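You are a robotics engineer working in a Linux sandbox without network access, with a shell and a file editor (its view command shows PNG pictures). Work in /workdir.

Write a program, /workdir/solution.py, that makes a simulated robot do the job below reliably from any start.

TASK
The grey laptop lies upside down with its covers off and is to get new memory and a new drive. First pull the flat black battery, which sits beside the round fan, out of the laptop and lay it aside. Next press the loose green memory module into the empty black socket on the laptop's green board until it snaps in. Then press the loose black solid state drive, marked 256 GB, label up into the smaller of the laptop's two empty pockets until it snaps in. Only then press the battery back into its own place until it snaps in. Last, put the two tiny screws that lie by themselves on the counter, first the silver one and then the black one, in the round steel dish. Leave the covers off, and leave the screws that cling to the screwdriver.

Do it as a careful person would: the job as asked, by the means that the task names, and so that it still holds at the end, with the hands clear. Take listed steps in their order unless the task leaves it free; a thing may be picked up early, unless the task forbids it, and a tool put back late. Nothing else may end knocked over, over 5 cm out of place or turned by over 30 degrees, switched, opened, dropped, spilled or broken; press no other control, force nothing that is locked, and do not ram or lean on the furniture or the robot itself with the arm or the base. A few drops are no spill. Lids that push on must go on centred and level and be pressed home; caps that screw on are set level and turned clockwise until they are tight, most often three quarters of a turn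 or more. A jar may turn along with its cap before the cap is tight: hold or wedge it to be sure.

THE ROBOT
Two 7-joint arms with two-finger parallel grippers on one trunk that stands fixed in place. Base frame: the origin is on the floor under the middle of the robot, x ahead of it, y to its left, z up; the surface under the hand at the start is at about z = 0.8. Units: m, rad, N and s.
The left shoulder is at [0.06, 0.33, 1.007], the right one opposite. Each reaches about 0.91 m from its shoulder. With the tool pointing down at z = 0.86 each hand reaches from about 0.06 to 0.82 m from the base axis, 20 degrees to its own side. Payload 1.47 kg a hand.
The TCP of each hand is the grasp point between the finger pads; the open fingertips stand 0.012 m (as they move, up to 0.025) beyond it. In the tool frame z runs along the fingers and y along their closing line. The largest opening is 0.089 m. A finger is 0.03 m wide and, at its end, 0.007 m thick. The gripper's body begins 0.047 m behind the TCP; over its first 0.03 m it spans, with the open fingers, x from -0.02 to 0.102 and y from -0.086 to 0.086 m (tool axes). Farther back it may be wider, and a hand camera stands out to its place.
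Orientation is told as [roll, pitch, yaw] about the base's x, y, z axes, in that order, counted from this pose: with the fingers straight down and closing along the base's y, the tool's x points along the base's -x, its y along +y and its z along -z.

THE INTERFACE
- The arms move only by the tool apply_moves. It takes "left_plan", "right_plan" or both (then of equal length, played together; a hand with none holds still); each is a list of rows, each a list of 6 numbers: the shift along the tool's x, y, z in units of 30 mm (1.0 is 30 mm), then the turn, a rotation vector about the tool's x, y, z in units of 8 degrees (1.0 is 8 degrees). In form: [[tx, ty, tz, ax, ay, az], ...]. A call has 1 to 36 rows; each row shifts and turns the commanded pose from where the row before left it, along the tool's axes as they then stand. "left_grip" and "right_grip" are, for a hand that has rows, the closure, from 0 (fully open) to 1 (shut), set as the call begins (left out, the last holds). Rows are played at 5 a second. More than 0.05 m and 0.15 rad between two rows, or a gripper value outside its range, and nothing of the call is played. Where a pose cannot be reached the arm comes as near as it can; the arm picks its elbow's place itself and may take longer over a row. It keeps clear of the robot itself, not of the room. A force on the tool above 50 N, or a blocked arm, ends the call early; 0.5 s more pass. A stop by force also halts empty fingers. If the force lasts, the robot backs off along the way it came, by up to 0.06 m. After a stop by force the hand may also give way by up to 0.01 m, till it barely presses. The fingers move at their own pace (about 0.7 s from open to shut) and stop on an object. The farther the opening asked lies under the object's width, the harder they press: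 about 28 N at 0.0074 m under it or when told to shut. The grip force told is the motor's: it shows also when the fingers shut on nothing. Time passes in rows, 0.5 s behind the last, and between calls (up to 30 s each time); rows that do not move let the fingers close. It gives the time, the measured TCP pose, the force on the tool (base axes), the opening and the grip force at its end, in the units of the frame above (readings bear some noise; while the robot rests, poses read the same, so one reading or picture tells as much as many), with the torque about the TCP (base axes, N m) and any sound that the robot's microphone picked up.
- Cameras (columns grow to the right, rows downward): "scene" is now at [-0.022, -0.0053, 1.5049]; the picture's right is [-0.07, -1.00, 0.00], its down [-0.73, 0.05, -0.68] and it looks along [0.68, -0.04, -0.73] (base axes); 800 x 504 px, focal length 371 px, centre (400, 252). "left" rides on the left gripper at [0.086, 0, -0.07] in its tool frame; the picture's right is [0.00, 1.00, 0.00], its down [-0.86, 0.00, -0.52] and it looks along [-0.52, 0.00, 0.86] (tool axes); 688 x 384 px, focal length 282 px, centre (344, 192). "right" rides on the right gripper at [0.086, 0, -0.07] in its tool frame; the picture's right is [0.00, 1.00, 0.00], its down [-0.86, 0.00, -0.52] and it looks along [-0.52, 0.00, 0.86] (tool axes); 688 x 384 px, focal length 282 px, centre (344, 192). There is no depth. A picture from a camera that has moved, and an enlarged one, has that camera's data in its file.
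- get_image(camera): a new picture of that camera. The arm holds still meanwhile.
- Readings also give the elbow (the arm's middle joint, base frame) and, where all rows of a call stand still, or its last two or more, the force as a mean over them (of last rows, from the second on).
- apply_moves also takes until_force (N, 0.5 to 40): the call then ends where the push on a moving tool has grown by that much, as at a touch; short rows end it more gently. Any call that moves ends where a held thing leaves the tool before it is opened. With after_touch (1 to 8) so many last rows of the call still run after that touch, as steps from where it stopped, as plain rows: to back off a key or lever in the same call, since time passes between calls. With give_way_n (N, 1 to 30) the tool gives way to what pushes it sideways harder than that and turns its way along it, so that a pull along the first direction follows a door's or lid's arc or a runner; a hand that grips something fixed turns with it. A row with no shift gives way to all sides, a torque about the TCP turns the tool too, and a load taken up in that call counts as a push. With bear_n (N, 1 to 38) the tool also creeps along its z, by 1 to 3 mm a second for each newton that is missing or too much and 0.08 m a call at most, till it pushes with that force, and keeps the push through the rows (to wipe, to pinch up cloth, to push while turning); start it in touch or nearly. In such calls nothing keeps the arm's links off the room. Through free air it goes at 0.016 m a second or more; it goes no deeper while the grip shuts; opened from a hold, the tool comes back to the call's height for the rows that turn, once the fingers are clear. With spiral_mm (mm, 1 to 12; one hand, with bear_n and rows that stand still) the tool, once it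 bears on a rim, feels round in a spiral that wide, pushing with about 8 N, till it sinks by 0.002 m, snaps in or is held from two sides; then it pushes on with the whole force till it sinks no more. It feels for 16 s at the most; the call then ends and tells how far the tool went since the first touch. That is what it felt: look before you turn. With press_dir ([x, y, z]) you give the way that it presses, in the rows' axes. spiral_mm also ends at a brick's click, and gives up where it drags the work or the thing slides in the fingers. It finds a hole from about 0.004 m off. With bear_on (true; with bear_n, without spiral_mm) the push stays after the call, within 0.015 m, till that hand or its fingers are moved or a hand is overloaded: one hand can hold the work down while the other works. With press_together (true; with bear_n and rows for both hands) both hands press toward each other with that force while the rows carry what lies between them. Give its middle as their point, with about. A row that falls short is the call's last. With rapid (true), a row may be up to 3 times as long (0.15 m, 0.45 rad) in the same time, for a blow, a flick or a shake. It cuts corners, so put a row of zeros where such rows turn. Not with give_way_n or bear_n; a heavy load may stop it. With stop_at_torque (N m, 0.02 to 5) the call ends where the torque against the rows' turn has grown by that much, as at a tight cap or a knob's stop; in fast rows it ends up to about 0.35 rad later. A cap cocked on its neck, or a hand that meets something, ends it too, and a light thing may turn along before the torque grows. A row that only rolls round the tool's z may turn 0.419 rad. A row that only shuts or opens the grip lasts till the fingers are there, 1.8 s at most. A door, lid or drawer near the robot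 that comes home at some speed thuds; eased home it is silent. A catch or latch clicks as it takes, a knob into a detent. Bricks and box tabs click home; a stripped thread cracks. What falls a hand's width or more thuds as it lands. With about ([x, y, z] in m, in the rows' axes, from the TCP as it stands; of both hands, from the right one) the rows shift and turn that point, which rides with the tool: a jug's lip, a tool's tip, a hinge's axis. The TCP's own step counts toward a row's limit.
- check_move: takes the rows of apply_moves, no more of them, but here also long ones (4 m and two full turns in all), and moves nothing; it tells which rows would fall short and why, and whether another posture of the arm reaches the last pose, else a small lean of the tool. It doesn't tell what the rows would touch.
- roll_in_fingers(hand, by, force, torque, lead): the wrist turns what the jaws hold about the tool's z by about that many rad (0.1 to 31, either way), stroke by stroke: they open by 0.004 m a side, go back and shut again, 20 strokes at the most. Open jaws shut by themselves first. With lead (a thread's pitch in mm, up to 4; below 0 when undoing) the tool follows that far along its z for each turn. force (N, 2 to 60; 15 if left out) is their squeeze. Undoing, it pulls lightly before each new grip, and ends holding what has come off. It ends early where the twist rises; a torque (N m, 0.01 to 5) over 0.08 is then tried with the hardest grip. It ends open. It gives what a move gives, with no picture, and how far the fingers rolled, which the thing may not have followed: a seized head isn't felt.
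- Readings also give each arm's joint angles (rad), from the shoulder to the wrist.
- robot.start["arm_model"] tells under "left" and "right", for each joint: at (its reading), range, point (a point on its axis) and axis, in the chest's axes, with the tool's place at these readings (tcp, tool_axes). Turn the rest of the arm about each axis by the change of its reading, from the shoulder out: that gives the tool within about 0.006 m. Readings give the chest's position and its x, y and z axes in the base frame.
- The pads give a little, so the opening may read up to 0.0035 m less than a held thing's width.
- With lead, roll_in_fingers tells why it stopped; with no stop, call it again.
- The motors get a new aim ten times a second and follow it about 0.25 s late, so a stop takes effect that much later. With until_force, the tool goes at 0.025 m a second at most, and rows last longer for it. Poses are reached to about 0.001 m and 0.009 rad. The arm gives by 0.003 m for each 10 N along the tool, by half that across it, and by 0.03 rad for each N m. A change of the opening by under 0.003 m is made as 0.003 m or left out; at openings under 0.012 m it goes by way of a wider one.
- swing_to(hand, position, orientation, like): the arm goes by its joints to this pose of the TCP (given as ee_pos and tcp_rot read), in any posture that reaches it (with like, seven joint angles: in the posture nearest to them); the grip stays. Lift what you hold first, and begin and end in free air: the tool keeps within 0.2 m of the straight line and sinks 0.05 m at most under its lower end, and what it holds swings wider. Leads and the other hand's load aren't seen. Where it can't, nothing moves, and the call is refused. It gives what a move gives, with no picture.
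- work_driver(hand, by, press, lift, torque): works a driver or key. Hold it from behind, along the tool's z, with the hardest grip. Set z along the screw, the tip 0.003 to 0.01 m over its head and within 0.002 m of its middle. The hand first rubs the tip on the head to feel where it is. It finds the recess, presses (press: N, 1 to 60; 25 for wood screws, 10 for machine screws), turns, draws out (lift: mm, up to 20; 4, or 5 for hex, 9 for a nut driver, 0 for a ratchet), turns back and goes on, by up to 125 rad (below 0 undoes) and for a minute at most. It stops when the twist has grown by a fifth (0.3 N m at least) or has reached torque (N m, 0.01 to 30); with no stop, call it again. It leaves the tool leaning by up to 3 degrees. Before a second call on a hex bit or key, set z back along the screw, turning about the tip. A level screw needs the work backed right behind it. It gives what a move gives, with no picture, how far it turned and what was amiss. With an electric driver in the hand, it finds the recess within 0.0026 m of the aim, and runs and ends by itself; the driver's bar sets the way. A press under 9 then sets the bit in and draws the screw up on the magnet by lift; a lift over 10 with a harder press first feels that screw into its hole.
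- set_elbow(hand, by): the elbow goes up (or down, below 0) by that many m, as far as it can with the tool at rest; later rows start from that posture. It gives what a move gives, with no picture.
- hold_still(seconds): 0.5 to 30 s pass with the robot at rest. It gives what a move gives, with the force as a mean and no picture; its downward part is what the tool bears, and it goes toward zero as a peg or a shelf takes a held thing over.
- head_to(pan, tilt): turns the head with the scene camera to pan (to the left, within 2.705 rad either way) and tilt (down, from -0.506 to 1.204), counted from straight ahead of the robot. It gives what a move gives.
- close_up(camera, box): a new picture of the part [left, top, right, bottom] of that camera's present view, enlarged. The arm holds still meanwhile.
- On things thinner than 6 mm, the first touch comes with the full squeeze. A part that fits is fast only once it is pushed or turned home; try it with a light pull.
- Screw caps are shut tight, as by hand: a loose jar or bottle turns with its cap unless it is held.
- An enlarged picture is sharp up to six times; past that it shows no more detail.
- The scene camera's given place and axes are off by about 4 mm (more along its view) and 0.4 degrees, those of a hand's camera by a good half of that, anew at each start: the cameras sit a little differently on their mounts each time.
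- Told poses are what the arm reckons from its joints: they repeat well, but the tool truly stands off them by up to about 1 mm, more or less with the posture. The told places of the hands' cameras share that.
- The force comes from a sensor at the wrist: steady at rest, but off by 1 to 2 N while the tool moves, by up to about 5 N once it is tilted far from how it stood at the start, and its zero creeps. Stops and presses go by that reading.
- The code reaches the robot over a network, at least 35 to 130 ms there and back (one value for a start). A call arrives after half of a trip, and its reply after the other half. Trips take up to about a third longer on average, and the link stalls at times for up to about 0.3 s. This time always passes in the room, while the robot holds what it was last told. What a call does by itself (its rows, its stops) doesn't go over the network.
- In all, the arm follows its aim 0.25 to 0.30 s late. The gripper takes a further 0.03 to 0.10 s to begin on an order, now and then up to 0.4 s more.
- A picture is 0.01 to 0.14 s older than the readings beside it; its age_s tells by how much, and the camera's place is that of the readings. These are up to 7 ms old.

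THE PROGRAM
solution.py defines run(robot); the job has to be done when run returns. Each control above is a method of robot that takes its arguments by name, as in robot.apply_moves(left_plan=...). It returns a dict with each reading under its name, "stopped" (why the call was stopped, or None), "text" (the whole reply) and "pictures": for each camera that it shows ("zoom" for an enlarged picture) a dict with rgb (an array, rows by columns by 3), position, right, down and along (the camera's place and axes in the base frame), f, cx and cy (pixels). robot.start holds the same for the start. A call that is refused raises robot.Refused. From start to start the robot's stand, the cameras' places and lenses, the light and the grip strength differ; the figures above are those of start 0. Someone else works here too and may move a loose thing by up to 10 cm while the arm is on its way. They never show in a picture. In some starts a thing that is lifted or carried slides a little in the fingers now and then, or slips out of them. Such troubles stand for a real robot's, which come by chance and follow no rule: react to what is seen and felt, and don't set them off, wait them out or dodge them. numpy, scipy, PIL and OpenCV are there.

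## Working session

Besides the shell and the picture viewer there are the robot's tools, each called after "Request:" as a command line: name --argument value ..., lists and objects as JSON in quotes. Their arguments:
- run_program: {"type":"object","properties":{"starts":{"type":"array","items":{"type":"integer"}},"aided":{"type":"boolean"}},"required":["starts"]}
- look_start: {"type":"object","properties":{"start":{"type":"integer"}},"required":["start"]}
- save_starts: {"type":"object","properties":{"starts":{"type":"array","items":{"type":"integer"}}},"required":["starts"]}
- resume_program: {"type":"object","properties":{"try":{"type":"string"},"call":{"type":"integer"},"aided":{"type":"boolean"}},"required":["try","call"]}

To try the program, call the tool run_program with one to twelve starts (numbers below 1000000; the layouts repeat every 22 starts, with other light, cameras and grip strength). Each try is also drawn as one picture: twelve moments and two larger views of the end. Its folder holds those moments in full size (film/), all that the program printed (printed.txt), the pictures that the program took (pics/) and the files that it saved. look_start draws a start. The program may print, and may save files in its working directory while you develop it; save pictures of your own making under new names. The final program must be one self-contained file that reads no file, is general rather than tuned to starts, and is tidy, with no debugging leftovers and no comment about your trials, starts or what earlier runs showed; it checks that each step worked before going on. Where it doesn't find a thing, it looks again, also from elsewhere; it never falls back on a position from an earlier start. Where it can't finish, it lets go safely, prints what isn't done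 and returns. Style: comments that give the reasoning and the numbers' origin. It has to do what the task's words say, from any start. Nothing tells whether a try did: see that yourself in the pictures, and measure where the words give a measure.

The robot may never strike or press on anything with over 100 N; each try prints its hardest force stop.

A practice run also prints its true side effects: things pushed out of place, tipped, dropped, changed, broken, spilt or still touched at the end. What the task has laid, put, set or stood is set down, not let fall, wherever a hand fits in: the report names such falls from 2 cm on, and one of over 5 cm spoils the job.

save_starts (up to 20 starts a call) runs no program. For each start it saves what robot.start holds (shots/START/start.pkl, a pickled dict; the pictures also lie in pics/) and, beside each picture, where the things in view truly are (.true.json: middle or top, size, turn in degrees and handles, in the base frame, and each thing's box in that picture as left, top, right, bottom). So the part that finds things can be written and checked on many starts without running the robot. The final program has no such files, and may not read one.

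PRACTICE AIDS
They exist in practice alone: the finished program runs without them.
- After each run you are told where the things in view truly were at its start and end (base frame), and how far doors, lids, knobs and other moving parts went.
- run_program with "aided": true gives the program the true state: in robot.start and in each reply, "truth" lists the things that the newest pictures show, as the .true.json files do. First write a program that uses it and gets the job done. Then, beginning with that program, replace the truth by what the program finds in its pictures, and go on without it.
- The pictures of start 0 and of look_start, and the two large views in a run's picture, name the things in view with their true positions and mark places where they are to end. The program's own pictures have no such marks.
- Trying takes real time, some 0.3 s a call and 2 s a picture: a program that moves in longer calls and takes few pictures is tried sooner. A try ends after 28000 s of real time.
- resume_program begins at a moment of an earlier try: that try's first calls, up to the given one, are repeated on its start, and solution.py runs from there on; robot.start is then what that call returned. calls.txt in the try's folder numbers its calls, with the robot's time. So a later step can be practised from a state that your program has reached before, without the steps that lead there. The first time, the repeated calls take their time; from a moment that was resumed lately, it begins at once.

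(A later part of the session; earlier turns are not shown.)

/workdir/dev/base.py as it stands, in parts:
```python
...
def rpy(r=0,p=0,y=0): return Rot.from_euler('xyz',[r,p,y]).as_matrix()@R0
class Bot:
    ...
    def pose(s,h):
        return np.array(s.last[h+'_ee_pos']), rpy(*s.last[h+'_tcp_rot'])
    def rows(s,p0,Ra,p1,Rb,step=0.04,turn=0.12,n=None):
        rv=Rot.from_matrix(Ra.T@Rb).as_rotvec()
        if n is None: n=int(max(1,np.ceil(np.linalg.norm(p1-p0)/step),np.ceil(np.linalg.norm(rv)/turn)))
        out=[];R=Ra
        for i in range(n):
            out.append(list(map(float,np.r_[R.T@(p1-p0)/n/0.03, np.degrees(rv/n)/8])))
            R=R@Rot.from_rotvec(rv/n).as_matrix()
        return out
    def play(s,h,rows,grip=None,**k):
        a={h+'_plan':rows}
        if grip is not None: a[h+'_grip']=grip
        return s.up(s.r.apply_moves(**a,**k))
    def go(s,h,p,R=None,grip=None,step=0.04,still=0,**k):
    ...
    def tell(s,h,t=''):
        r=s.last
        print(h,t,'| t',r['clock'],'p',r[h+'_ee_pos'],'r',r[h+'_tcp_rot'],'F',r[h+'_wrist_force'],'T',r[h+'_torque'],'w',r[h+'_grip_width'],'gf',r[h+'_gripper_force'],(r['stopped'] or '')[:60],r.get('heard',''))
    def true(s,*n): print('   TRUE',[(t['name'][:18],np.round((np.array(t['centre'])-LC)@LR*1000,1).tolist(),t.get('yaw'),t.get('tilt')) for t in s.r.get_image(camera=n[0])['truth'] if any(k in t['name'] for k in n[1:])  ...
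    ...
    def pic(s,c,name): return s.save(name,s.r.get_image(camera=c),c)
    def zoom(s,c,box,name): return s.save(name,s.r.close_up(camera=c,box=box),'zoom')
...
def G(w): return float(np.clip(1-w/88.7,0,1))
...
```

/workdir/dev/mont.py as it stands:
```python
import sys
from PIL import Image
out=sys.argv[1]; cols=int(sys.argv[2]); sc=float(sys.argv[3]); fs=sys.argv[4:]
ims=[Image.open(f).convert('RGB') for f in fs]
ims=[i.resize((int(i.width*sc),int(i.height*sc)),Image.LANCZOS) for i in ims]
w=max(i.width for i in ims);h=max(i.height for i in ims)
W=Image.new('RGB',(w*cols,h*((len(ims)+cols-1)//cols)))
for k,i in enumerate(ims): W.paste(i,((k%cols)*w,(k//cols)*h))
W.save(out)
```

Request:
resume_program --try "runs/005_start0" --call 46 --aided true

```text
start 0: the program ran to its end; ended at 149 s after 98 calls; force stops 0; side effects: none; picture: runs/006_start0/film.png
truly, at the start (base frame, m): laptop middle [0.454, 0.027, 0.816], turned -85.0 degrees; steel parts dish middle [0.69, -0.07, 0.822], turned -90.0 degrees; laptop lid middle [0.453, 0.027, 0.805], turned to -0.0 degrees (shut 0.0, open 135.0); laptop battery middle [0.505, -0.011, 0.818], turned -85.0 degrees; solid state drive middle [0.49, 0.34, 0.803], turned -90.0 degrees; spare screw middle [0.37, -0.186, 0.819], turned 178.0 degrees; spare screw middle [0.377, -0.187, 0.818], turned 0.0 degrees; spare screw middle [0.365, -0.186, 0.815], turned 179.0 degrees; cooling fan middle [0.513, -0.102, 0.818], turned to -0.0 degrees (shut 0.0, open 360.0); spare screw middle [0.363, -0.185, 0.808], turned 179.0 degrees; eight gigabyte memory module middle [0.442, -0.252, 0.804], turned -99.0 degrees; cross-head screwdriver middle [0.371, -0.277, 0.81], turned -91.0 degrees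; swivel cap middle [0.369, -0.397, 0.81], turned to 0.0 degrees (shut 0.0, open 360.0); drive case box middle [0.507, 0.193, 0.625], turned -89.0 degrees
truly, at the end (base frame, m): laptop middle [0.456, 0.028, 0.816], turned -84.0 degrees; laptop screw middle [0.431, 0.228, 0.803], turned -55.0 degrees; steel parts dish middle [0.69, -0.07, 0.822], turned -90.0 degrees; laptop battery middle [0.507, -0.01, 0.818], turned -85.0 degrees; rear middle screw middle [0.536, 0.084, 0.822], turned -68.0 degrees; cooling fan middle [0.516, -0.101, 0.818], turned to 0.0 degrees (shut 0.0, open 360.0); laptop lid middle [0.455, 0.027, 0.805], turned to -0.0 degrees (shut 0.0, open 135.0); rear right corner screw middle [0.577, -0.126, 0.822], turned -17.0 degrees; service cover screw middle [0.419, 0.044, 0.822], turned -46.0 degrees; left side screw middle [0.394, 0.186, 0.822], turned -37.0 degrees; eight gigabyte memory module middle [0.384, -0.04, 0.819], turned -85.0 degrees; rear left corner screw middle [0.55, 0.202, 0.822], turned -82.0 degrees; service cover screw middle [0.331, 0.169, 0.822], turned -51.0 degrees; service cover screw middle [0.339, 0.04, 0.822], turned -23.0 degrees; solid state drive middle [0.37, 0.104, 0.816], turned -84.0 degrees; adapter box middle [0.65, -0.08, 0.64], turned -87.0 degrees
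truly, parts that move: laptop lid turns from 0 (shut) to 135 (open) degrees: -0 at the start, -0 to -0 on the way, -0 at the end; cooling fan turns from 0 (shut) to 360 (open) degrees: -0 at the start, -0 to -0 on the way, 0 at the end; swivel cap turns from 0 (shut) to 360 (open) degrees: 0 at the start, 0 to 0 on the way, 0 at the end
106, 0.8381] r [0.005, 0.002, -1.482] F [-0.2, 0.0, 4.4] T [-0.03, -0.2, 0.0] w 0.0564 gf 27.8  
right go [ 0.5064 -0.0116  0.8352] | t 132.3 p [0.5077, -0.0108, 0.8378] r [0.005, 0.002, -1.482] F [-0.1, 0.5, 5.2] T [-0.06, -0.21, 0.01] w 0.0564 gf 27.8  
right go [ 0.5064 -0.0116  0.8342] | t 133.1 p [0.5078, -0.0105, 0.8376] r [0.005, 0.0, -1.482] F [-0.7, -0.6, 5.7] T [-0.1, -0.23, 0.01] w 0.0561 gf 27.4  
right go [ 0.5064 -0.0116  0.8332] | t 133.9 p [0.508, -0.0107, 0.8373] r [0.007, 0.002, -1.48] F [-0.8, 0.2, 7.0] T [-0.13, -0.22, 0.02] w 0.0564 gf 27.9  
right go [ 0.5064 -0.0116  0.8322] | t 134.7 p [0.5083, -0.0104, 0.8372] r [0.005, 0.001, -1.482] F [-1.9, -1.5, 9.3] T [-0.07, -0.18, 0.01] w 0.0564 gf 27.5  
right go [ 0.5064 -0.0116  0.8312] | t 135.5 p [0.5084, -0.0104, 0.837] r [0.007, 0.003, -1.482] F [-2.6, -1.2, 10.5] T [-0.07, -0.19, 0.02] w 0.0564 gf 27.7  
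right go [ 0.5064 -0.0116  0.8302] | t 136.3 p [0.5083, -0.0106, 0.8366] r [0.007, 0.004, -1.48] F [-3.2, -1.8, 12.1] T [-0.05, -0.16, 0.01] w 0.0564 gf 27.8  
right go [ 0.5064 -0.0116  0.8292] | t 137.1 p [0.5081, -0.0106, 0.8366] r [0.009, 0.004, -1.482] F [-2.1, -1.5, 12.2] T [-0.08, -0.19, 0.01] w 0.0564 gf 28.1  
right go [ 0.5064 -0.0116  0.8282] | t 137.9 p [0.5085, -0.0104, 0.8359] r [0.005, 0.003, -1.481] F [-2.6, -0.9, 11.2] T [-0.1, -0.15, 0.04] w 0.0561 gf 27.7  snap
right go [ 0.5085 -0.0104  0.8359] | t 138.8 p [0.5084, -0.0104, 0.8362] r [0.007, 0.002, -1.482] F [-1.4, -0.4, 2.5] T [0.02, -0.37, -0.01] w 0.0561 gf 27.5  
   TRUE [('laptop', [2.1, 0.8, 816.0], -84.0, 0), ('laptop battery', [50.5, -42.6, 818.0], -85.0, 0)]
right go [ 0.5064 -0.0116  0.89  ] | t 141.3 p [0.5071, -0.011, 0.8897] r [-0.002, 0.004, -1.48] F [0.1, 0.3, 0.3] T [-0.04, 0.03, 0.01] w 0.0643 gf 0.1  
   TRUE [('laptop', [2.1, 0.8, 816.0], -84.0, 0), ('laptop battery', [49.6, -41.5, 818.0], -85.0, 0)]
right go [0.4869 0.0098 0.9521] | t 144.8 p [0.4879, 0.01, 0.9518] r [0.0, 0.504, 0.087] F [0.1, 0.5, 0.2] T [-0.04, -0.03, 0.03] w 0.0887 gf 0.0  
right go [ 0.4177 -0.0364  0.8906] | t 146.1 p [0.4182, -0.0365, 0.8906] r [0.007, 0.543, 0.089] F [0.5, 0.3, 0.6] T [-0.02, 0.01, 0.04] w 0.0887 gf 0.1  
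right go [0.4064 0.0931 0.8906] | t 147.6 p [0.4077, 0.0932, 0.8905] r [0.0, 0.545, 0.085] F [0.5, 0.3, 0.6] T [-0.01, 0.01, 0.04] w 0.0887 gf 0.0  
right go [ 0.5348 -0.0091  0.8906] | t 149.3 p [0.5355, -0.0093, 0.8902] r [0.005, 0.545, 0.089] F [0.2, 0.6, 0.0] T [-0.05, 0.0, 0.07] w 0.0887 gf 0.0
```

```bash
cd /workdir/runs/006_start0; sed -E 's/ T \[[^]]*\]//; s/\| t [0-9.]+//; s/ r \[[^]]*\]//; s/stopped in row.*the force on the t[a-z]*/STOP/' printed.txt | cut -c1-150 | head -56; python3 ../../dev/mont.py /workdir/pics/a.png 3 0.8 ramover.png ramin.png ssdover.png ssdtouch.png ssdin.png ssdin2.png end0.png end1.png end2.png
```

```text
right go [ 0.445  -0.252   0.8818]  p [0.4451, -0.253, 0.881] F [-0.2, -0.2, 0.2] w 0.0765 gf 0.1  
right go [ 0.445  -0.252   0.8218]  p [0.4453, -0.2528, 0.8217] F [0.2, 0.1, 0.2] w 0.0765 gf 0.0  
right grip  p [0.4453, -0.253, 0.822] F [0.1, 0.0, 0.6] w 0.0677 gf 27.8  
right go [ 0.445  -0.252   0.8618]  p [0.4457, -0.2528, 0.8621] F [0.1, 0.4, -0.3] w 0.0677 gf 27.8  
   TRUE [('laptop', [0.0, 0.0, 816.0], -85.0, 0), ('eight gigabyte mem', [-35.3, -277.0, 844.0], -99.0, 0)]
right go [ 0.3843 -0.04    0.862 ]  p [0.3838, -0.0398, 0.862] F [-0.2, 0.0, 0.0] w 0.0677 gf 28.0  
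right go [ 0.3843 -0.04    0.843 ]  p [0.3842, -0.0412, 0.8434] F [0.0, 0.0, 0.0] w 0.0677 gf 27.7  
   TRUE [('laptop', [0.0, 0.0, 816.0], -85.0, 0), ('eight gigabyte mem', [-78.6, -61.4, 826.0], -85.0, 0)]
right go [ 0.3843 -0.04    0.8382]  p [0.3847, -0.0407, 0.8382] F [0.1, 0.4, 1.3] w 0.0677 gf 27.7 STOP changed 
right go [ 0.3843 -0.04    0.8372]  p [0.3848, -0.0407, 0.8379] F [0.1, 0.2, 2.0] w 0.0677 gf 27.7  
right go [ 0.3843 -0.04    0.8362]  p [0.3852, -0.0403, 0.8373] F [-0.3, -0.2, 4.3] w 0.0677 gf 28.1  
right go [ 0.3843 -0.04    0.8352]  p [0.385, -0.0401, 0.8373] F [0.5, -0.2, 4.7] w 0.0677 gf 27.9  
right go [ 0.3843 -0.04    0.8342]  p [0.3851, -0.0399, 0.8373] F [-0.9, 0.1, 7.0] w 0.0677 gf 27.9  
right go [ 0.3843 -0.04    0.8332]  p [0.3851, -0.0398, 0.8371] F [0.0, -0.1, 8.2] w 0.0677 gf 27.8  
right go [ 0.3843 -0.04    0.8322]  p [0.3853, -0.0398, 0.837] F [-0.3, -0.5, 9.9] w 0.0677 gf 27.7  
right go [ 0.3843 -0.04    0.8312]  p [0.3854, -0.0396, 0.8365] F [-1.1, -1.2, 11.8] w 0.0677 gf 28.0  
right go [ 0.3843 -0.04    0.8302]  p [0.3857, -0.0395, 0.8365] F [-1.9, -2.0, 14.5] w 0.0677 gf 27.5  
right go [ 0.3843 -0.04    0.8292]  p [0.3858, -0.0394, 0.8362] F [-2.8, -2.7, 16.0] w 0.0677 gf 27.8  
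right go [ 0.3843 -0.04    0.8282]  p [0.3859, -0.0392, 0.8362] F [-3.6, -3.3, 18.4] w 0.0677 gf 27.8  
right go [ 0.3843 -0.04    0.8272]  p [0.3859, -0.0392, 0.8362] F [-3.5, -3.4, 18.2] w 0.0677 gf 28.2  
right go [ 0.3843 -0.04    0.8262]  p [0.3857, -0.0391, 0.8359] F [-2.9, -4.0, 19.6] w 0.0677 gf 28.2  
right go [ 0.3843 -0.04    0.8252]  p [0.3858, -0.0395, 0.8346] F [-4.5, -4.8, 20.7] w 0.0677 gf 28.1  snap
right go [ 0.3858 -0.0395  0.8346]  p [0.3857, -0.0396, 0.835] F [0.4, 0.0, 3.0] w 0.0677 gf 27.9  
   TRUE [('laptop', [0.1, 1.0, 816.0], -85.0, 0), ('eight gigabyte mem', [-77.5, -59.5, 819.0], -85.0, 0)]
right go [ 0.3843 -0.04    0.87  ]  p [0.3846, -0.0401, 0.8701] F [0.4, 0.3, 0.3] w 0.0765 gf 0.1  
   TRUE [('laptop', [0.0, 0.0, 816.0], -85.0, 0), ('eight gigabyte mem', [-77.6, -60.5, 819.0], -85.0, 0)]
right go [ 0.45 -0.3   0.92]  p [0.4507, -0.3004, 0.9191] F [0.3, 0.3, 0.1] w 0.0765 gf 0.2  
left go [0.49   0.34   0.8825]  p [0.4903, 0.3398, 0.8822] F [0.1, -0.1, 0.2] w 0.0789 gf 0.1  
left go [0.49   0.34   0.8225]  p [0.4893, 0.34, 0.8225] F [0.0, 0.1, -0.1] w 0.0789 gf 0.0  
left grip  p [0.4893, 0.3399, 0.8226] F [-0.1, 0.3, 0.2] w 0.0697 gf 27.8  
left go [0.49   0.34   0.8625]  p [0.4902, 0.3403, 0.8632] F [0.2, -0.3, -0.8] w 0.0697 gf 27.6  
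   TRUE [('laptop', [0.0, 0.0, 816.0], -85.0, 0), ('solid state drive', [63.2, 309.7, 844.0], -90.0, 0)]
left go [0.368  0.1038 0.862 ]  p [0.3676, 0.1033, 0.8614] F [-0.1, 0.2, -0.8] w 0.0697 gf 27.9  
left go [0.368  0.1038 0.85  ]  p [0.3673, 0.1042, 0.8496] F [0.0, -0.1, -0.4] w 0.0697 gf 27.8  
   TRUE [('laptop', [0.0, 0.0, 816.0], -85.0, 0), ('solid state drive', [-79.0, 84.2, 831.0], -85.0, 0)]
left go [0.368  0.1038 0.8416]  p [0.3686, 0.1035, 0.8416] F [0.2, 0.1, -0.1] w 0.0697 gf 27.9 STOP changed  
   TRUE [('laptop', [0.0, 0.0, 816.0], -85.0, 0), ('solid state drive', [-78.0, 84.1, 822.0], -85.0, 0)]
left open  p [0.3673, 0.1034, 0.8417] F [0.2, -0.1, -0.2] w 0.0762 gf 0.1  
left go [0.368  0.1038 0.87  ]  p [0.3677, 0.1043, 0.8703] F [0.2, -0.1, 0.4] w 0.0762 gf 0.0  
   TRUE [('laptop', [0.0, 0.0, 816.0], -85.0, 0), ('solid state drive', [-78.0, 84.1, 819.0], -85.0, 4)]
left go [0.368  0.1038 0.8447]  p [0.3679, 0.1035, 0.8447] F [0.4, -0.1, 0.6] w 0.0105 gf 0.0 STOP changed 
left go [0.368  0.1038 0.8437]  p [0.368, 0.1035, 0.8444] F [0.3, -0.1, 1.8] w 0.0099 gf 0.1  
left go [0.368  0.1038 0.8427]  p [0.3688, 0.1027, 0.8445] F [0.2, -0.1, 4.4] w 0.0099 gf 0.1  
left go [0.368  0.1038 0.8417]  p [0.3688, 0.1028, 0.8442] F [0.2, -0.1, 5.3] w 0.0099 gf 0.0  
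left go [0.368  0.1038 0.8407]  p [0.3686, 0.1031, 0.8438] F [-0.5, 0.2, 7.1] w 0.0099 gf 0.0  
left go [0.368  0.1038 0.8397]  p [0.369, 0.103, 0.8442] F [-0.7, 0.7, 9.0] w 0.0099 gf 0.0  
left go [0.368  0.1038 0.8387]  p [0.3693, 0.1028, 0.8439] F [-1.8, 1.5, 11.6] w 0.0105 gf 0.0  
left go [0.368  0.1038 0.8377]  p [0.3694, 0.1027, 0.8438] F [-2.5, 1.8, 12.9] w 0.0105 gf 0.5  
left go [0.368  0.1038 0.8367]  p [0.3696, 0.1026, 0.8441] F [-2.5, 3.0, 16.5] w 0.0105 gf 1.1  snap
left go [0.3696 0.1026 0.8441]  p [0.3694, 0.1028, 0.845] F [-0.1, 0.5, 3.2] w 0.0099 gf 0.2  
   TRUE [('laptop', [2.0, -0.2, 816.0], -85.0, 0), ('solid state drive', [-77.0, 84.0, 816.0], -84.0, 0)]
left go [0.368  0.1038 0.87  ]  p [0.3673, 0.1037, 0.8699] F [0.0, -0.2, -0.2] w 0.0105 gf 0.1  
   TRUE [('laptop', [1.0, -0.1, 816.0], -85.0, 0), ('solid state drive', [-77.0, 84.0, 817.0], -84.0, 0)]
left go [0.45 0.3  0.92]  p [0.4496, 0.3006, 0.9202] F [0.2, -0.2, -0.1] w 0.0887 gf 0.1  
right go [ 0.4993 -0.3995  0.8875]  p [0.5009, -0.4002, 0.8868] F [0.2, 0.3, 0.3] w 0.0663 gf 0.1  
right go [ 0.4993 -0.3995  0.8275]  p [0.5003, -0.3997, 0.8268] F [0.4, 0.2, 0.5] w 0.0663 gf 0.2  
```

View /workdir/pics/a.png

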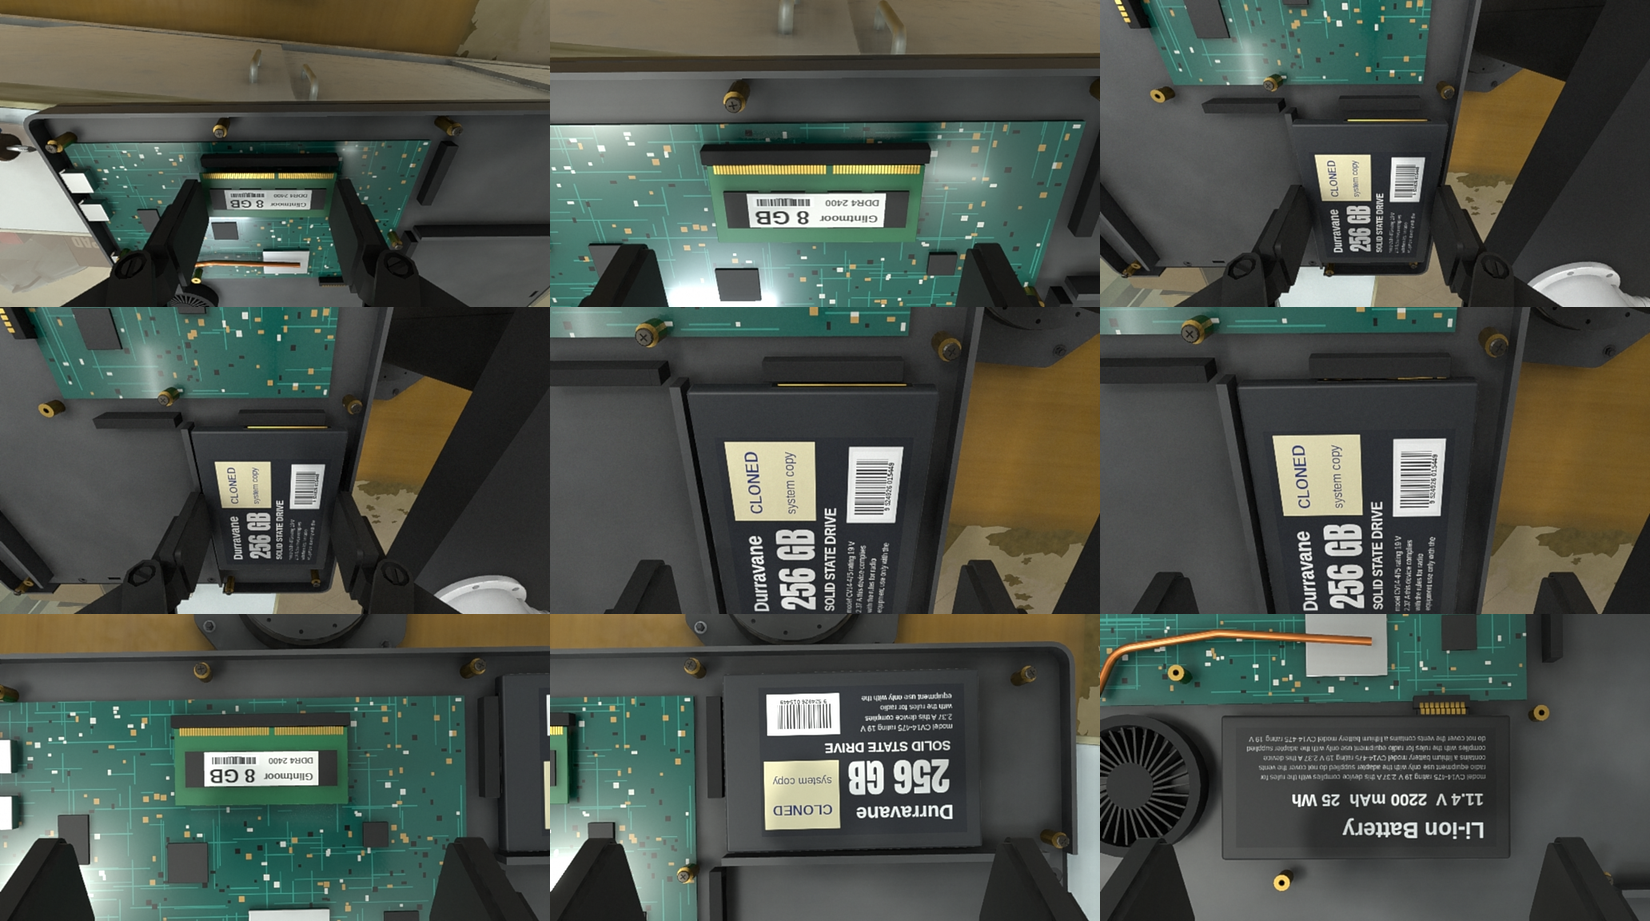

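```bash
cd /workdir; cat >> dev/base.py <<'EOF'
import builtins
def print(*a):
    with open('log.txt','a') as f: builtins.print(*a,file=f)
EOF
cat dev/base.py > solution.py; cat >> solution.py <<'EOF'
def run(robot):
    b=Bot(robot)
    h='right'
    b.go('left',[0.35,0.5,0.95],rpy(0,0,1.0))
    for nm,P,yaw in [('sil',np.array([0.431,0.228,0.8]),0),('blk',np.array([0.57,-0.24,0.8015]),0)]:
        R=rpy(0,0,yaw)
        b.go(h,P+[0,0,0.08],R,grip=G(18)); b.go(h,P+[0,0,0.036],R); b.zoom(h,[286,140,401,204],nm+'0')
        b.go(h,P+[0,0,0.02],R,step=0.001,until_force=2.5); b.zoom(h,[286,140,401,204],nm+'1')
        b.go(h,b.cmd[h][0]+[0,0,0.0003],R)
        b.play(h,[Z]*3,grip=1);b.tell(h,'grip');b.zoom(h,[286,140,401,204],nm+'2')
        b.go(h,P+[0,0,0.04],R);b.zoom(h,[286,140,401,204],nm+'3');b.true(h,'laptop screw')
        b.go(h,P+[0,0,0.085],R)
        r=robot.check_move(right_plan=b.rows(*b.cmd[h],np.array([0.75,-0.07,0.885]),R,n=3));print(r)
        b.go(h,[0.68,-0.07,0.885],R)
        b.go(h,[0.68,-0.07,0.84],R,step=0.005,until_force=3)
        b.go(h,[0.68,-0.07,0.82],R,step=0.001,until_force=2.5);b.pic(h,nm+'4')
        b.play(h,[Z]*3,grip=G(18));b.tell(h,'open');b.zoom(h,[286,140,401,204],nm+'5')
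        b.go(h,[0.68,-0.07,0.9],R);b.zoom(h,[230,40,458,168],nm+'6');b.true(h,'laptop screw')
EOF
```

```text
(no output)
```

Request:
resume_program --try "runs/005_start0" --call 46 --aided true

```text
start 0: the program ran to its end; ended at 93 s after 45 calls; force stops 0; side effects: none; picture: runs/007_start0/film.png
truly, at the start (base frame, m): laptop middle [0.454, 0.027, 0.816], turned -85.0 degrees; steel parts dish middle [0.69, -0.07, 0.822], turned -90.0 degrees; laptop lid middle [0.453, 0.027, 0.805], turned to -0.0 degrees (shut 0.0, open 135.0); laptop battery middle [0.505, -0.011, 0.818], turned -85.0 degrees; solid state drive middle [0.49, 0.34, 0.803], turned -90.0 degrees; spare screw middle [0.37, -0.186, 0.819], turned 178.0 degrees; spare screw middle [0.377, -0.187, 0.818], turned 0.0 degrees; spare screw middle [0.365, -0.186, 0.815], turned 179.0 degrees; cooling fan middle [0.513, -0.102, 0.818], turned to -0.0 degrees (shut 0.0, open 360.0); spare screw middle [0.363, -0.185, 0.808], turned 179.0 degrees; eight gigabyte memory module middle [0.442, -0.252, 0.804], turned -99.0 degrees; cross-head screwdriver middle [0.371, -0.277, 0.81], turned -91.0 degrees; swivel cap middle [0.369, -0.397, 0.81], turned to 0.0 degrees (shut 0.0, open 360.0); drive case box middle [0.507, 0.193, 0.625], turned -89.0 degrees
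truly, at the end (base frame, m): laptop middle [0.454, 0.027, 0.816], turned -85.0 degrees; steel parts dish middle [0.69, -0.07, 0.822], turned -90.0 degrees; laptop screw middle [0.679, -0.069, 0.819], turned -90.0 degrees; cooling fan middle [0.513, -0.102, 0.818], turned to 0.0 degrees (shut 0.0, open 360.0); rear middle screw middle [0.535, 0.083, 0.822], turned -69.0 degrees; eject pin middle [0.398, 0.682, 0.8], turned -55.0 degrees; solid state drive middle [0.49, 0.34, 0.803], turned -90.0 degrees; adapter box middle [0.65, -0.08, 0.64], turned -87.0 degrees; laptop lid middle [0.453, 0.027, 0.805], turned to -0.0 degrees (shut 0.0, open 135.0); adapter box middle [0.698, 0.055, 0.655], turned -92.0 degrees; eight gigabyte memory module middle [0.442, -0.252, 0.804], turned -99.0 degrees; eject key middle [0.926, -0.262, 0.803], slid to -0.0 (shut 0.0, open 0.001); cooling pad box middle [0.6, -0.27, 0.645], turned -91.0 degrees; left side screw middle [0.393, 0.186, 0.822], turned -38.0 degrees; adapter box middle [0.683, 0.174, 0.655], turned -89.0 degrees; disc tray middle [0.98, -0.256, 0.805], slid to 0.0 (shut 0.0, open 0.115)
truly, parts that move: laptop lid turns from 0 (shut) to 135 (open) degrees: -0 at the start, -0 to -0 on the way, -0 at the end; cooling fan turns from 0 (shut) to 360 (open) degrees: -0 at the start, -0 to -0 on the way, 0 at the end; swivel cap turns from 0 (shut) to 360 (open) degrees: 0 at the start, 0 to 0 on the way, 0 at the end; middle left sliding door slides from 0 (shut) to 500 (open) mm: 0 at the start, 0 to 0 on the way, 0 at the end; eject key slides from 0 (shut) to 1 (open) mm: -0 at the start, -0 to -0 on the way, -0 at the end; disc tray slides from 0 (shut) to 115 (open) mm: 0 at the start, 0 to 0 on the way, 0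 at the end
```

```bash
cd /workdir/runs/007_start0; sed -E 's/ T \[[^]]*\]//; s/\| t [0-9.]+//; s/stopped in row.*the force on the t[a-z]*/STOP/' log.txt | cut -c1-420; python3 ../../dev/mont.py /workdir/pics/a.png 4 0.6 sil[0-6].png blk[23456].png
```

```text
left go [0.35 0.5  0.95]  p [0.3494, 0.5008, 0.9498] r [0.0, 0.005, 0.998] F [0.2, 0.1, 0.0] w 0.0887 gf 0.0  
right go [0.431 0.228 0.88 ]  p [0.4299, 0.2278, 0.8806] r [0.003, 0.005, 0.007] F [0.0, 0.1, 0.3] w 0.018 gf 0.0  
right go [0.431 0.228 0.836]  p [0.4306, 0.2281, 0.8368] r [0.0, 0.003, 0.004] F [0.1, 0.1, 0.0] w 0.018 gf 0.0  
right go [0.431  0.228  0.8246]  p [0.4302, 0.2281, 0.8246] r [0.0, 0.003, 0.004] F [0.0, 0.0, 0.8] w 0.018 gf 0.2 STOP change 
right go [0.431  0.228  0.8249]  p [0.4302, 0.2281, 0.8246] r [0.0, 0.003, 0.004] F [0.1, 0.2, 0.4] w 0.018 gf 0.5  
right grip  p [0.4302, 0.2273, 0.8249] r [0.0, 0.003, 0.004] F [0.0, 0.1, 0.3] w 0.0024 gf 24.6  
right go [0.431 0.228 0.84 ]  p [0.4297, 0.2276, 0.8398] r [0.0, 0.003, 0.004] F [-0.1, 0.3, 0.1] w 0.0024 gf 24.5  
   TRUE [('laptop', [0.0, 0.0, 816.0], -85.0, 0)]
right go [0.431 0.228 0.885]  p [0.4308, 0.227, 0.8846] r [0.0, 0.003, 0.004] F [0.1, 0.2, -0.1] w 0.0024 gf 24.2  
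{'stopped': None, 'text': 'right hand would fall short: row 3 (row 3: the arm is stretched; short by 0.061 m and 0.0 rad; no clear posture reaches the last pose from here; it does with the tool turned by [0.367, -0.367, 0.0] rad about the base axes)', 'right hand would fall short': 'row 3 (row 3: the arm is stretched; short by 0.061 m and 0.0 rad; no clear posture reaches the last pose from here; it does with the too
right go [ 0.68  -0.07   0.885]  p [0.68, -0.0702, 0.8836] r [0.0, 0.005, 0.004] F [0.2, 0.2, -0.1] w 0.0024 gf 24.4  
right go [ 0.68   -0.07    0.8399]  p [0.6799, -0.0699, 0.8399] r [0.0, 0.005, 0.004] F [-0.1, -0.3, 1.7] w 0.0024 gf 24.7 STOP change 
right go [ 0.68 -0.07  0.84]  p [0.6798, -0.0695, 0.84] r [0.0, 0.007, 0.003] F [-0.4, 0.2, 1.5] w 0.0024 gf 24.5 STOP changed 
right open  p [0.6798, -0.0695, 0.8403] r [0.0, 0.007, 0.003] F [0.0, 0.4, 1.0] w 0.018 gf 0.0  
right go [ 0.68 -0.07  0.9 ]  p [0.6796, -0.0704, 0.8989] r [0.0, 0.007, 0.003] F [0.2, 0.3, 0.1] w 0.018 gf 0.0  
   TRUE [('laptop', [0.0, 0.0, 816.0], -85.0, 0), ('laptop screw', [218.8, -115.5, 819.0], -88.0, 179)]
right go [ 0.57   -0.24    0.8815]  p [0.5706, -0.2404, 0.8814] r [0.002, 0.007, 0.003] F [0.1, 0.1, 0.1] w 0.018 gf 0.1  
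right go [ 0.57   -0.24    0.8375]  p [0.571, -0.2399, 0.8376] r [0.002, 0.007, 0.005] F [0.0, 0.2, 0.6] w 0.018 gf 0.1  
right go [ 0.57  -0.24   0.827]  p [0.5705, -0.2402, 0.827] r [0.002, 0.007, 0.003] F [-0.4, 0.3, 0.8] w 0.018 gf 0.0 STOP change 
right go [ 0.57   -0.24    0.8273]  p [0.5705, -0.2402, 0.827] r [0.002, 0.007, 0.003] F [-0.3, 0.2, 0.7] w 0.018 gf 0.1  
right grip  p [0.5706, -0.2403, 0.8271] r [0.002, 0.007, 0.003] F [0.3, 0.3, 0.3] w 0.0044 gf 26.2  
right go [ 0.57   -0.24    0.8415]  p [0.5699, -0.2402, 0.8409] r [0.0, 0.007, 0.003] F [0.1, 0.2, 0.2] w 0.0044 gf 26.0  
   TRUE [('laptop', [0.0, 0.0, 816.0], -85.0, 0), ('laptop screw', [91.3, -276.0, 818.0], -90.0, 1)]
right go [ 0.57   -0.24    0.8865]  p [0.5708, -0.2402, 0.8865] r [0.002, 0.007, 0.003] F [0.1, 0.4, -0.2] w 0.0044 gf 26.7  
{'stopped': None, 'text': 'right hand would fall short: row 3 (row 3: the arm is stretched; short by 0.029 m and 0.0 rad; no clear posture reaches the last pose from here; it does with the tool turned by [0.367, -0.367, 0.0] rad about the base axes)', 'right hand would fall short': 'row 3 (row 3: the arm is stretched; short by 0.029 m and 0.0 rad; no clear posture reaches the last pose from here; it does with the too
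right go [ 0.68  -0.07   0.885]  p [0.6809, -0.0693, 0.8855] r [0.0, 0.005, 0.003] F [0.3, 0.1, 0.6] w 0.0044 gf 26.1  
right go [ 0.68   -0.07    0.8428]  p [0.6804, -0.0698, 0.8428] r [0.0, 0.006, 0.003] F [0.1, 0.3, 0.9] w 0.0044 gf 25.7 STOP change 
right go [ 0.68  -0.07   0.842]  p [0.6795, -0.0698, 0.842] r [0.0, 0.006, 0.003] F [0.3, 0.2, 1.0] w 0.0044 gf 25.6 STOP changed 
right open  p [0.6795, -0.0697, 0.842] r [0.0, 0.006, 0.003] F [0.2, 0.1, 0.2] w 0.018 gf 0.0  
right go [ 0.68 -0.07  0.9 ]  p [0.6803, -0.0702, 0.8994] r [0.0, 0.005, 0.003] F [0.2, 0.4, 0.1] w 0.018 gf 0.0  
   TRUE [('laptop', [0.0, 0.0, 816.0], -85.0, 0), ('laptop screw', [215.8, -115.2, 819.0], -90.0, 1)]
```

View /workdir/pics/a.png

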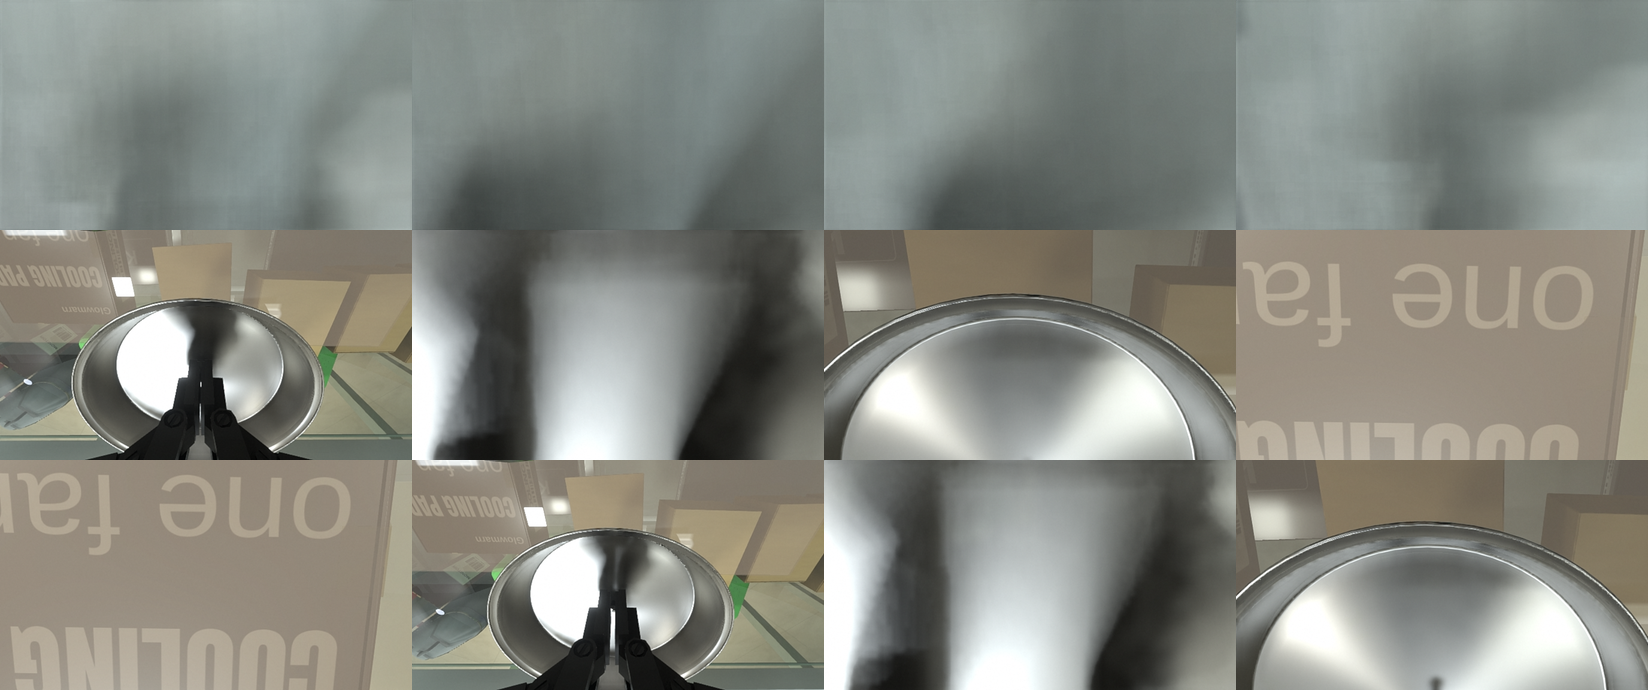

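```bash
cd /workdir; cat dev/base.py > solution.py; cat >> solution.py <<'EOF'
KEYS=('laptop','laptop battery','solid state drive','eight gigabyte memory module','steel parts dish','laptop screw','cross-head screwdriver')
def run(robot):
    global LC
    b=Bot(robot);T={}
    up0=b.up
    def up(r):
        up0(r)
        for t in r.get('truth',[]):
            n=t['name']
            if n not in KEYS: continue
            c=np.array(t['centre'])
            if n=='laptop screw':
                o=[k for k in('sil','blk') if k in T]
                n=min(o,key=lambda k:np.linalg.norm(T[k][0]-c)) if len(o)==2 else ('sil' if c[1]>0 else 'blk')
                if held and held[0] in('sil','blk') and np.linalg.norm(c-b.pose(held[1])[0])<0.03: n=held[0]
            if held and n==held[0]:
                p,R=b.pose(held[1]); print('   INHAND',n,np.round(R.T@(c-p)*1000,1),t['yaw'],t['tilt'])
            elif n not in T or np.linalg.norm(T[n][0]-c)>0.003: print('   MOVED' if n in T else '   SEEN',n,T.get(n),c,t['yaw'],t['tilt'])
            T[n]=(c,np.radians(t['yaw']+90))
        return r
    held=[];b.up=up;up(robot.start)
    def see(h): up(robot.get_image(camera=h))
    def Lp(x,y,z):
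        c,a=T['laptop'];return np.r_[c[:2],0]+Rot.from_euler('z',a).apply([x/1000,y/1000,z])
    def press(h,p,R):
        b.go(h,p,R,step=0.002,until_force=3)
        for i in range(14):
            F=np.array(b.last[h+'_wrist_force'])
            r=b.go(h,b.cmd[h][0]-[0,0,0.002]+np.r_[F[:2],0]*0.00015,R)
            if r.get('heard') or r[h+'_wrist_force'][2]>38: break
        b.go(h,b.pose(h)[0],R)
    def pick(h,n,w,z,dy,off=0):
        for i in range(3):
            c,a=T[n];R=rpy(0,0,a+dy if len(n)>3 else 0);P=np.r_[c[:2],z]+[off,0,0]
            b.go(h,[P[0],P[1],0.89],R,grip=G(w))
            if len(n)>3: see(h)
            else: b.play(h,[Z],grip=0);up(robot.close_up(camera=h,box=[100,20,588,290]));b.play(h,[Z],grip=G(w))
            if np.linalg.norm(T[n][0]-c)<0.002: break
        b.go(h,P+[0,0,0.01],R);b.go(h,P,R,step=0.002,until_force=3)
        b.play(h,[Z]*3,grip=1);b.tell(h,'grip');held[:]=[n,h]
        b.go(h,[P[0],P[1],0.865],R,step=0.005);return R
    def drop(h,w):
        held[:]=[];b.play(h,[Z]*3,grip=G(w));b.go(h,np.r_[b.cmd[h][0][:2],0.89])
    b.go('left',[0.45,0.33,0.95],rpy(0,0,0.5));see('left')
    h='right'
    R=pick(h,'laptop battery',64,0.838,-np.pi/2,0.001)
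    A=Lp(0,-450,0.865);b.go(h,A,R);b.go(h,A-[0,0,0.03]);b.go(h,A-[0,0,0.045],step=0.002,until_force=3);drop(h,66)
    pick(h,'eight gigabyte memory module',76,0.8218,0,0.003)
    R=rpy(0,0,T['laptop'][1]);b.go(h,Lp(-75,-60.7,0.865),R);b.go(h,Lp(-75,-60.7,0.845),R);press(h,Lp(-75,-60.7,0.83),R);drop(h,76)
    b.go(h,[0.55,-0.3,0.92]);up(robot.close_up(camera=h,box=[172,76,516,268]))
    h='left'
    pick(h,'solid state drive',79,0.8225,np.pi/2)
    R=rpy(0,0,T['laptop'][1]+np.pi/2);b.go(h,Lp(-78.5,84.5,0.865),R);b.go(h,Lp(-78.5,84.5,0.83),R,step=0.002,until_force=3);drop(h,76)
    b.go(h,Lp(-78.5,84.5,0.855),R,grip=G(10));press(h,Lp(-78.5,84.5,0.83),R);drop(h,88)
    b.go(h,[0.5,0.25,0.92]);up(robot.close_up(camera=h,box=[172,76,516,268]));b.go(h,[0.4,0.5,0.92])
    h='right'
    pick(h,'laptop battery',66,0.8272,-np.pi/2,0.001)
    R=rpy(0,0,T['laptop'][1]-np.pi/2);b.go(h,Lp(48.8,-42.5,0.865),R);b.go(h,Lp(48.8,-42.5,0.845),R);press(h,Lp(48.8,-42.5,0.83),R);drop(h,64)
    for n in('sil','blk'):
        if n not in T: print('no',n);continue
        R=pick(h,n,18,0.82,0)
        b.go(h,b.cmd[h][0]+[0,0,0.015]);see('scene')
        D=np.r_[T['steel parts dish'][0][:2]-[0.035,0.012],0.88]
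        b.go(h,D);b.go(h,D-[0,0,0.045],step=0.003,until_force=3);drop(h,18)
EOF
```

```text
(no output)
```

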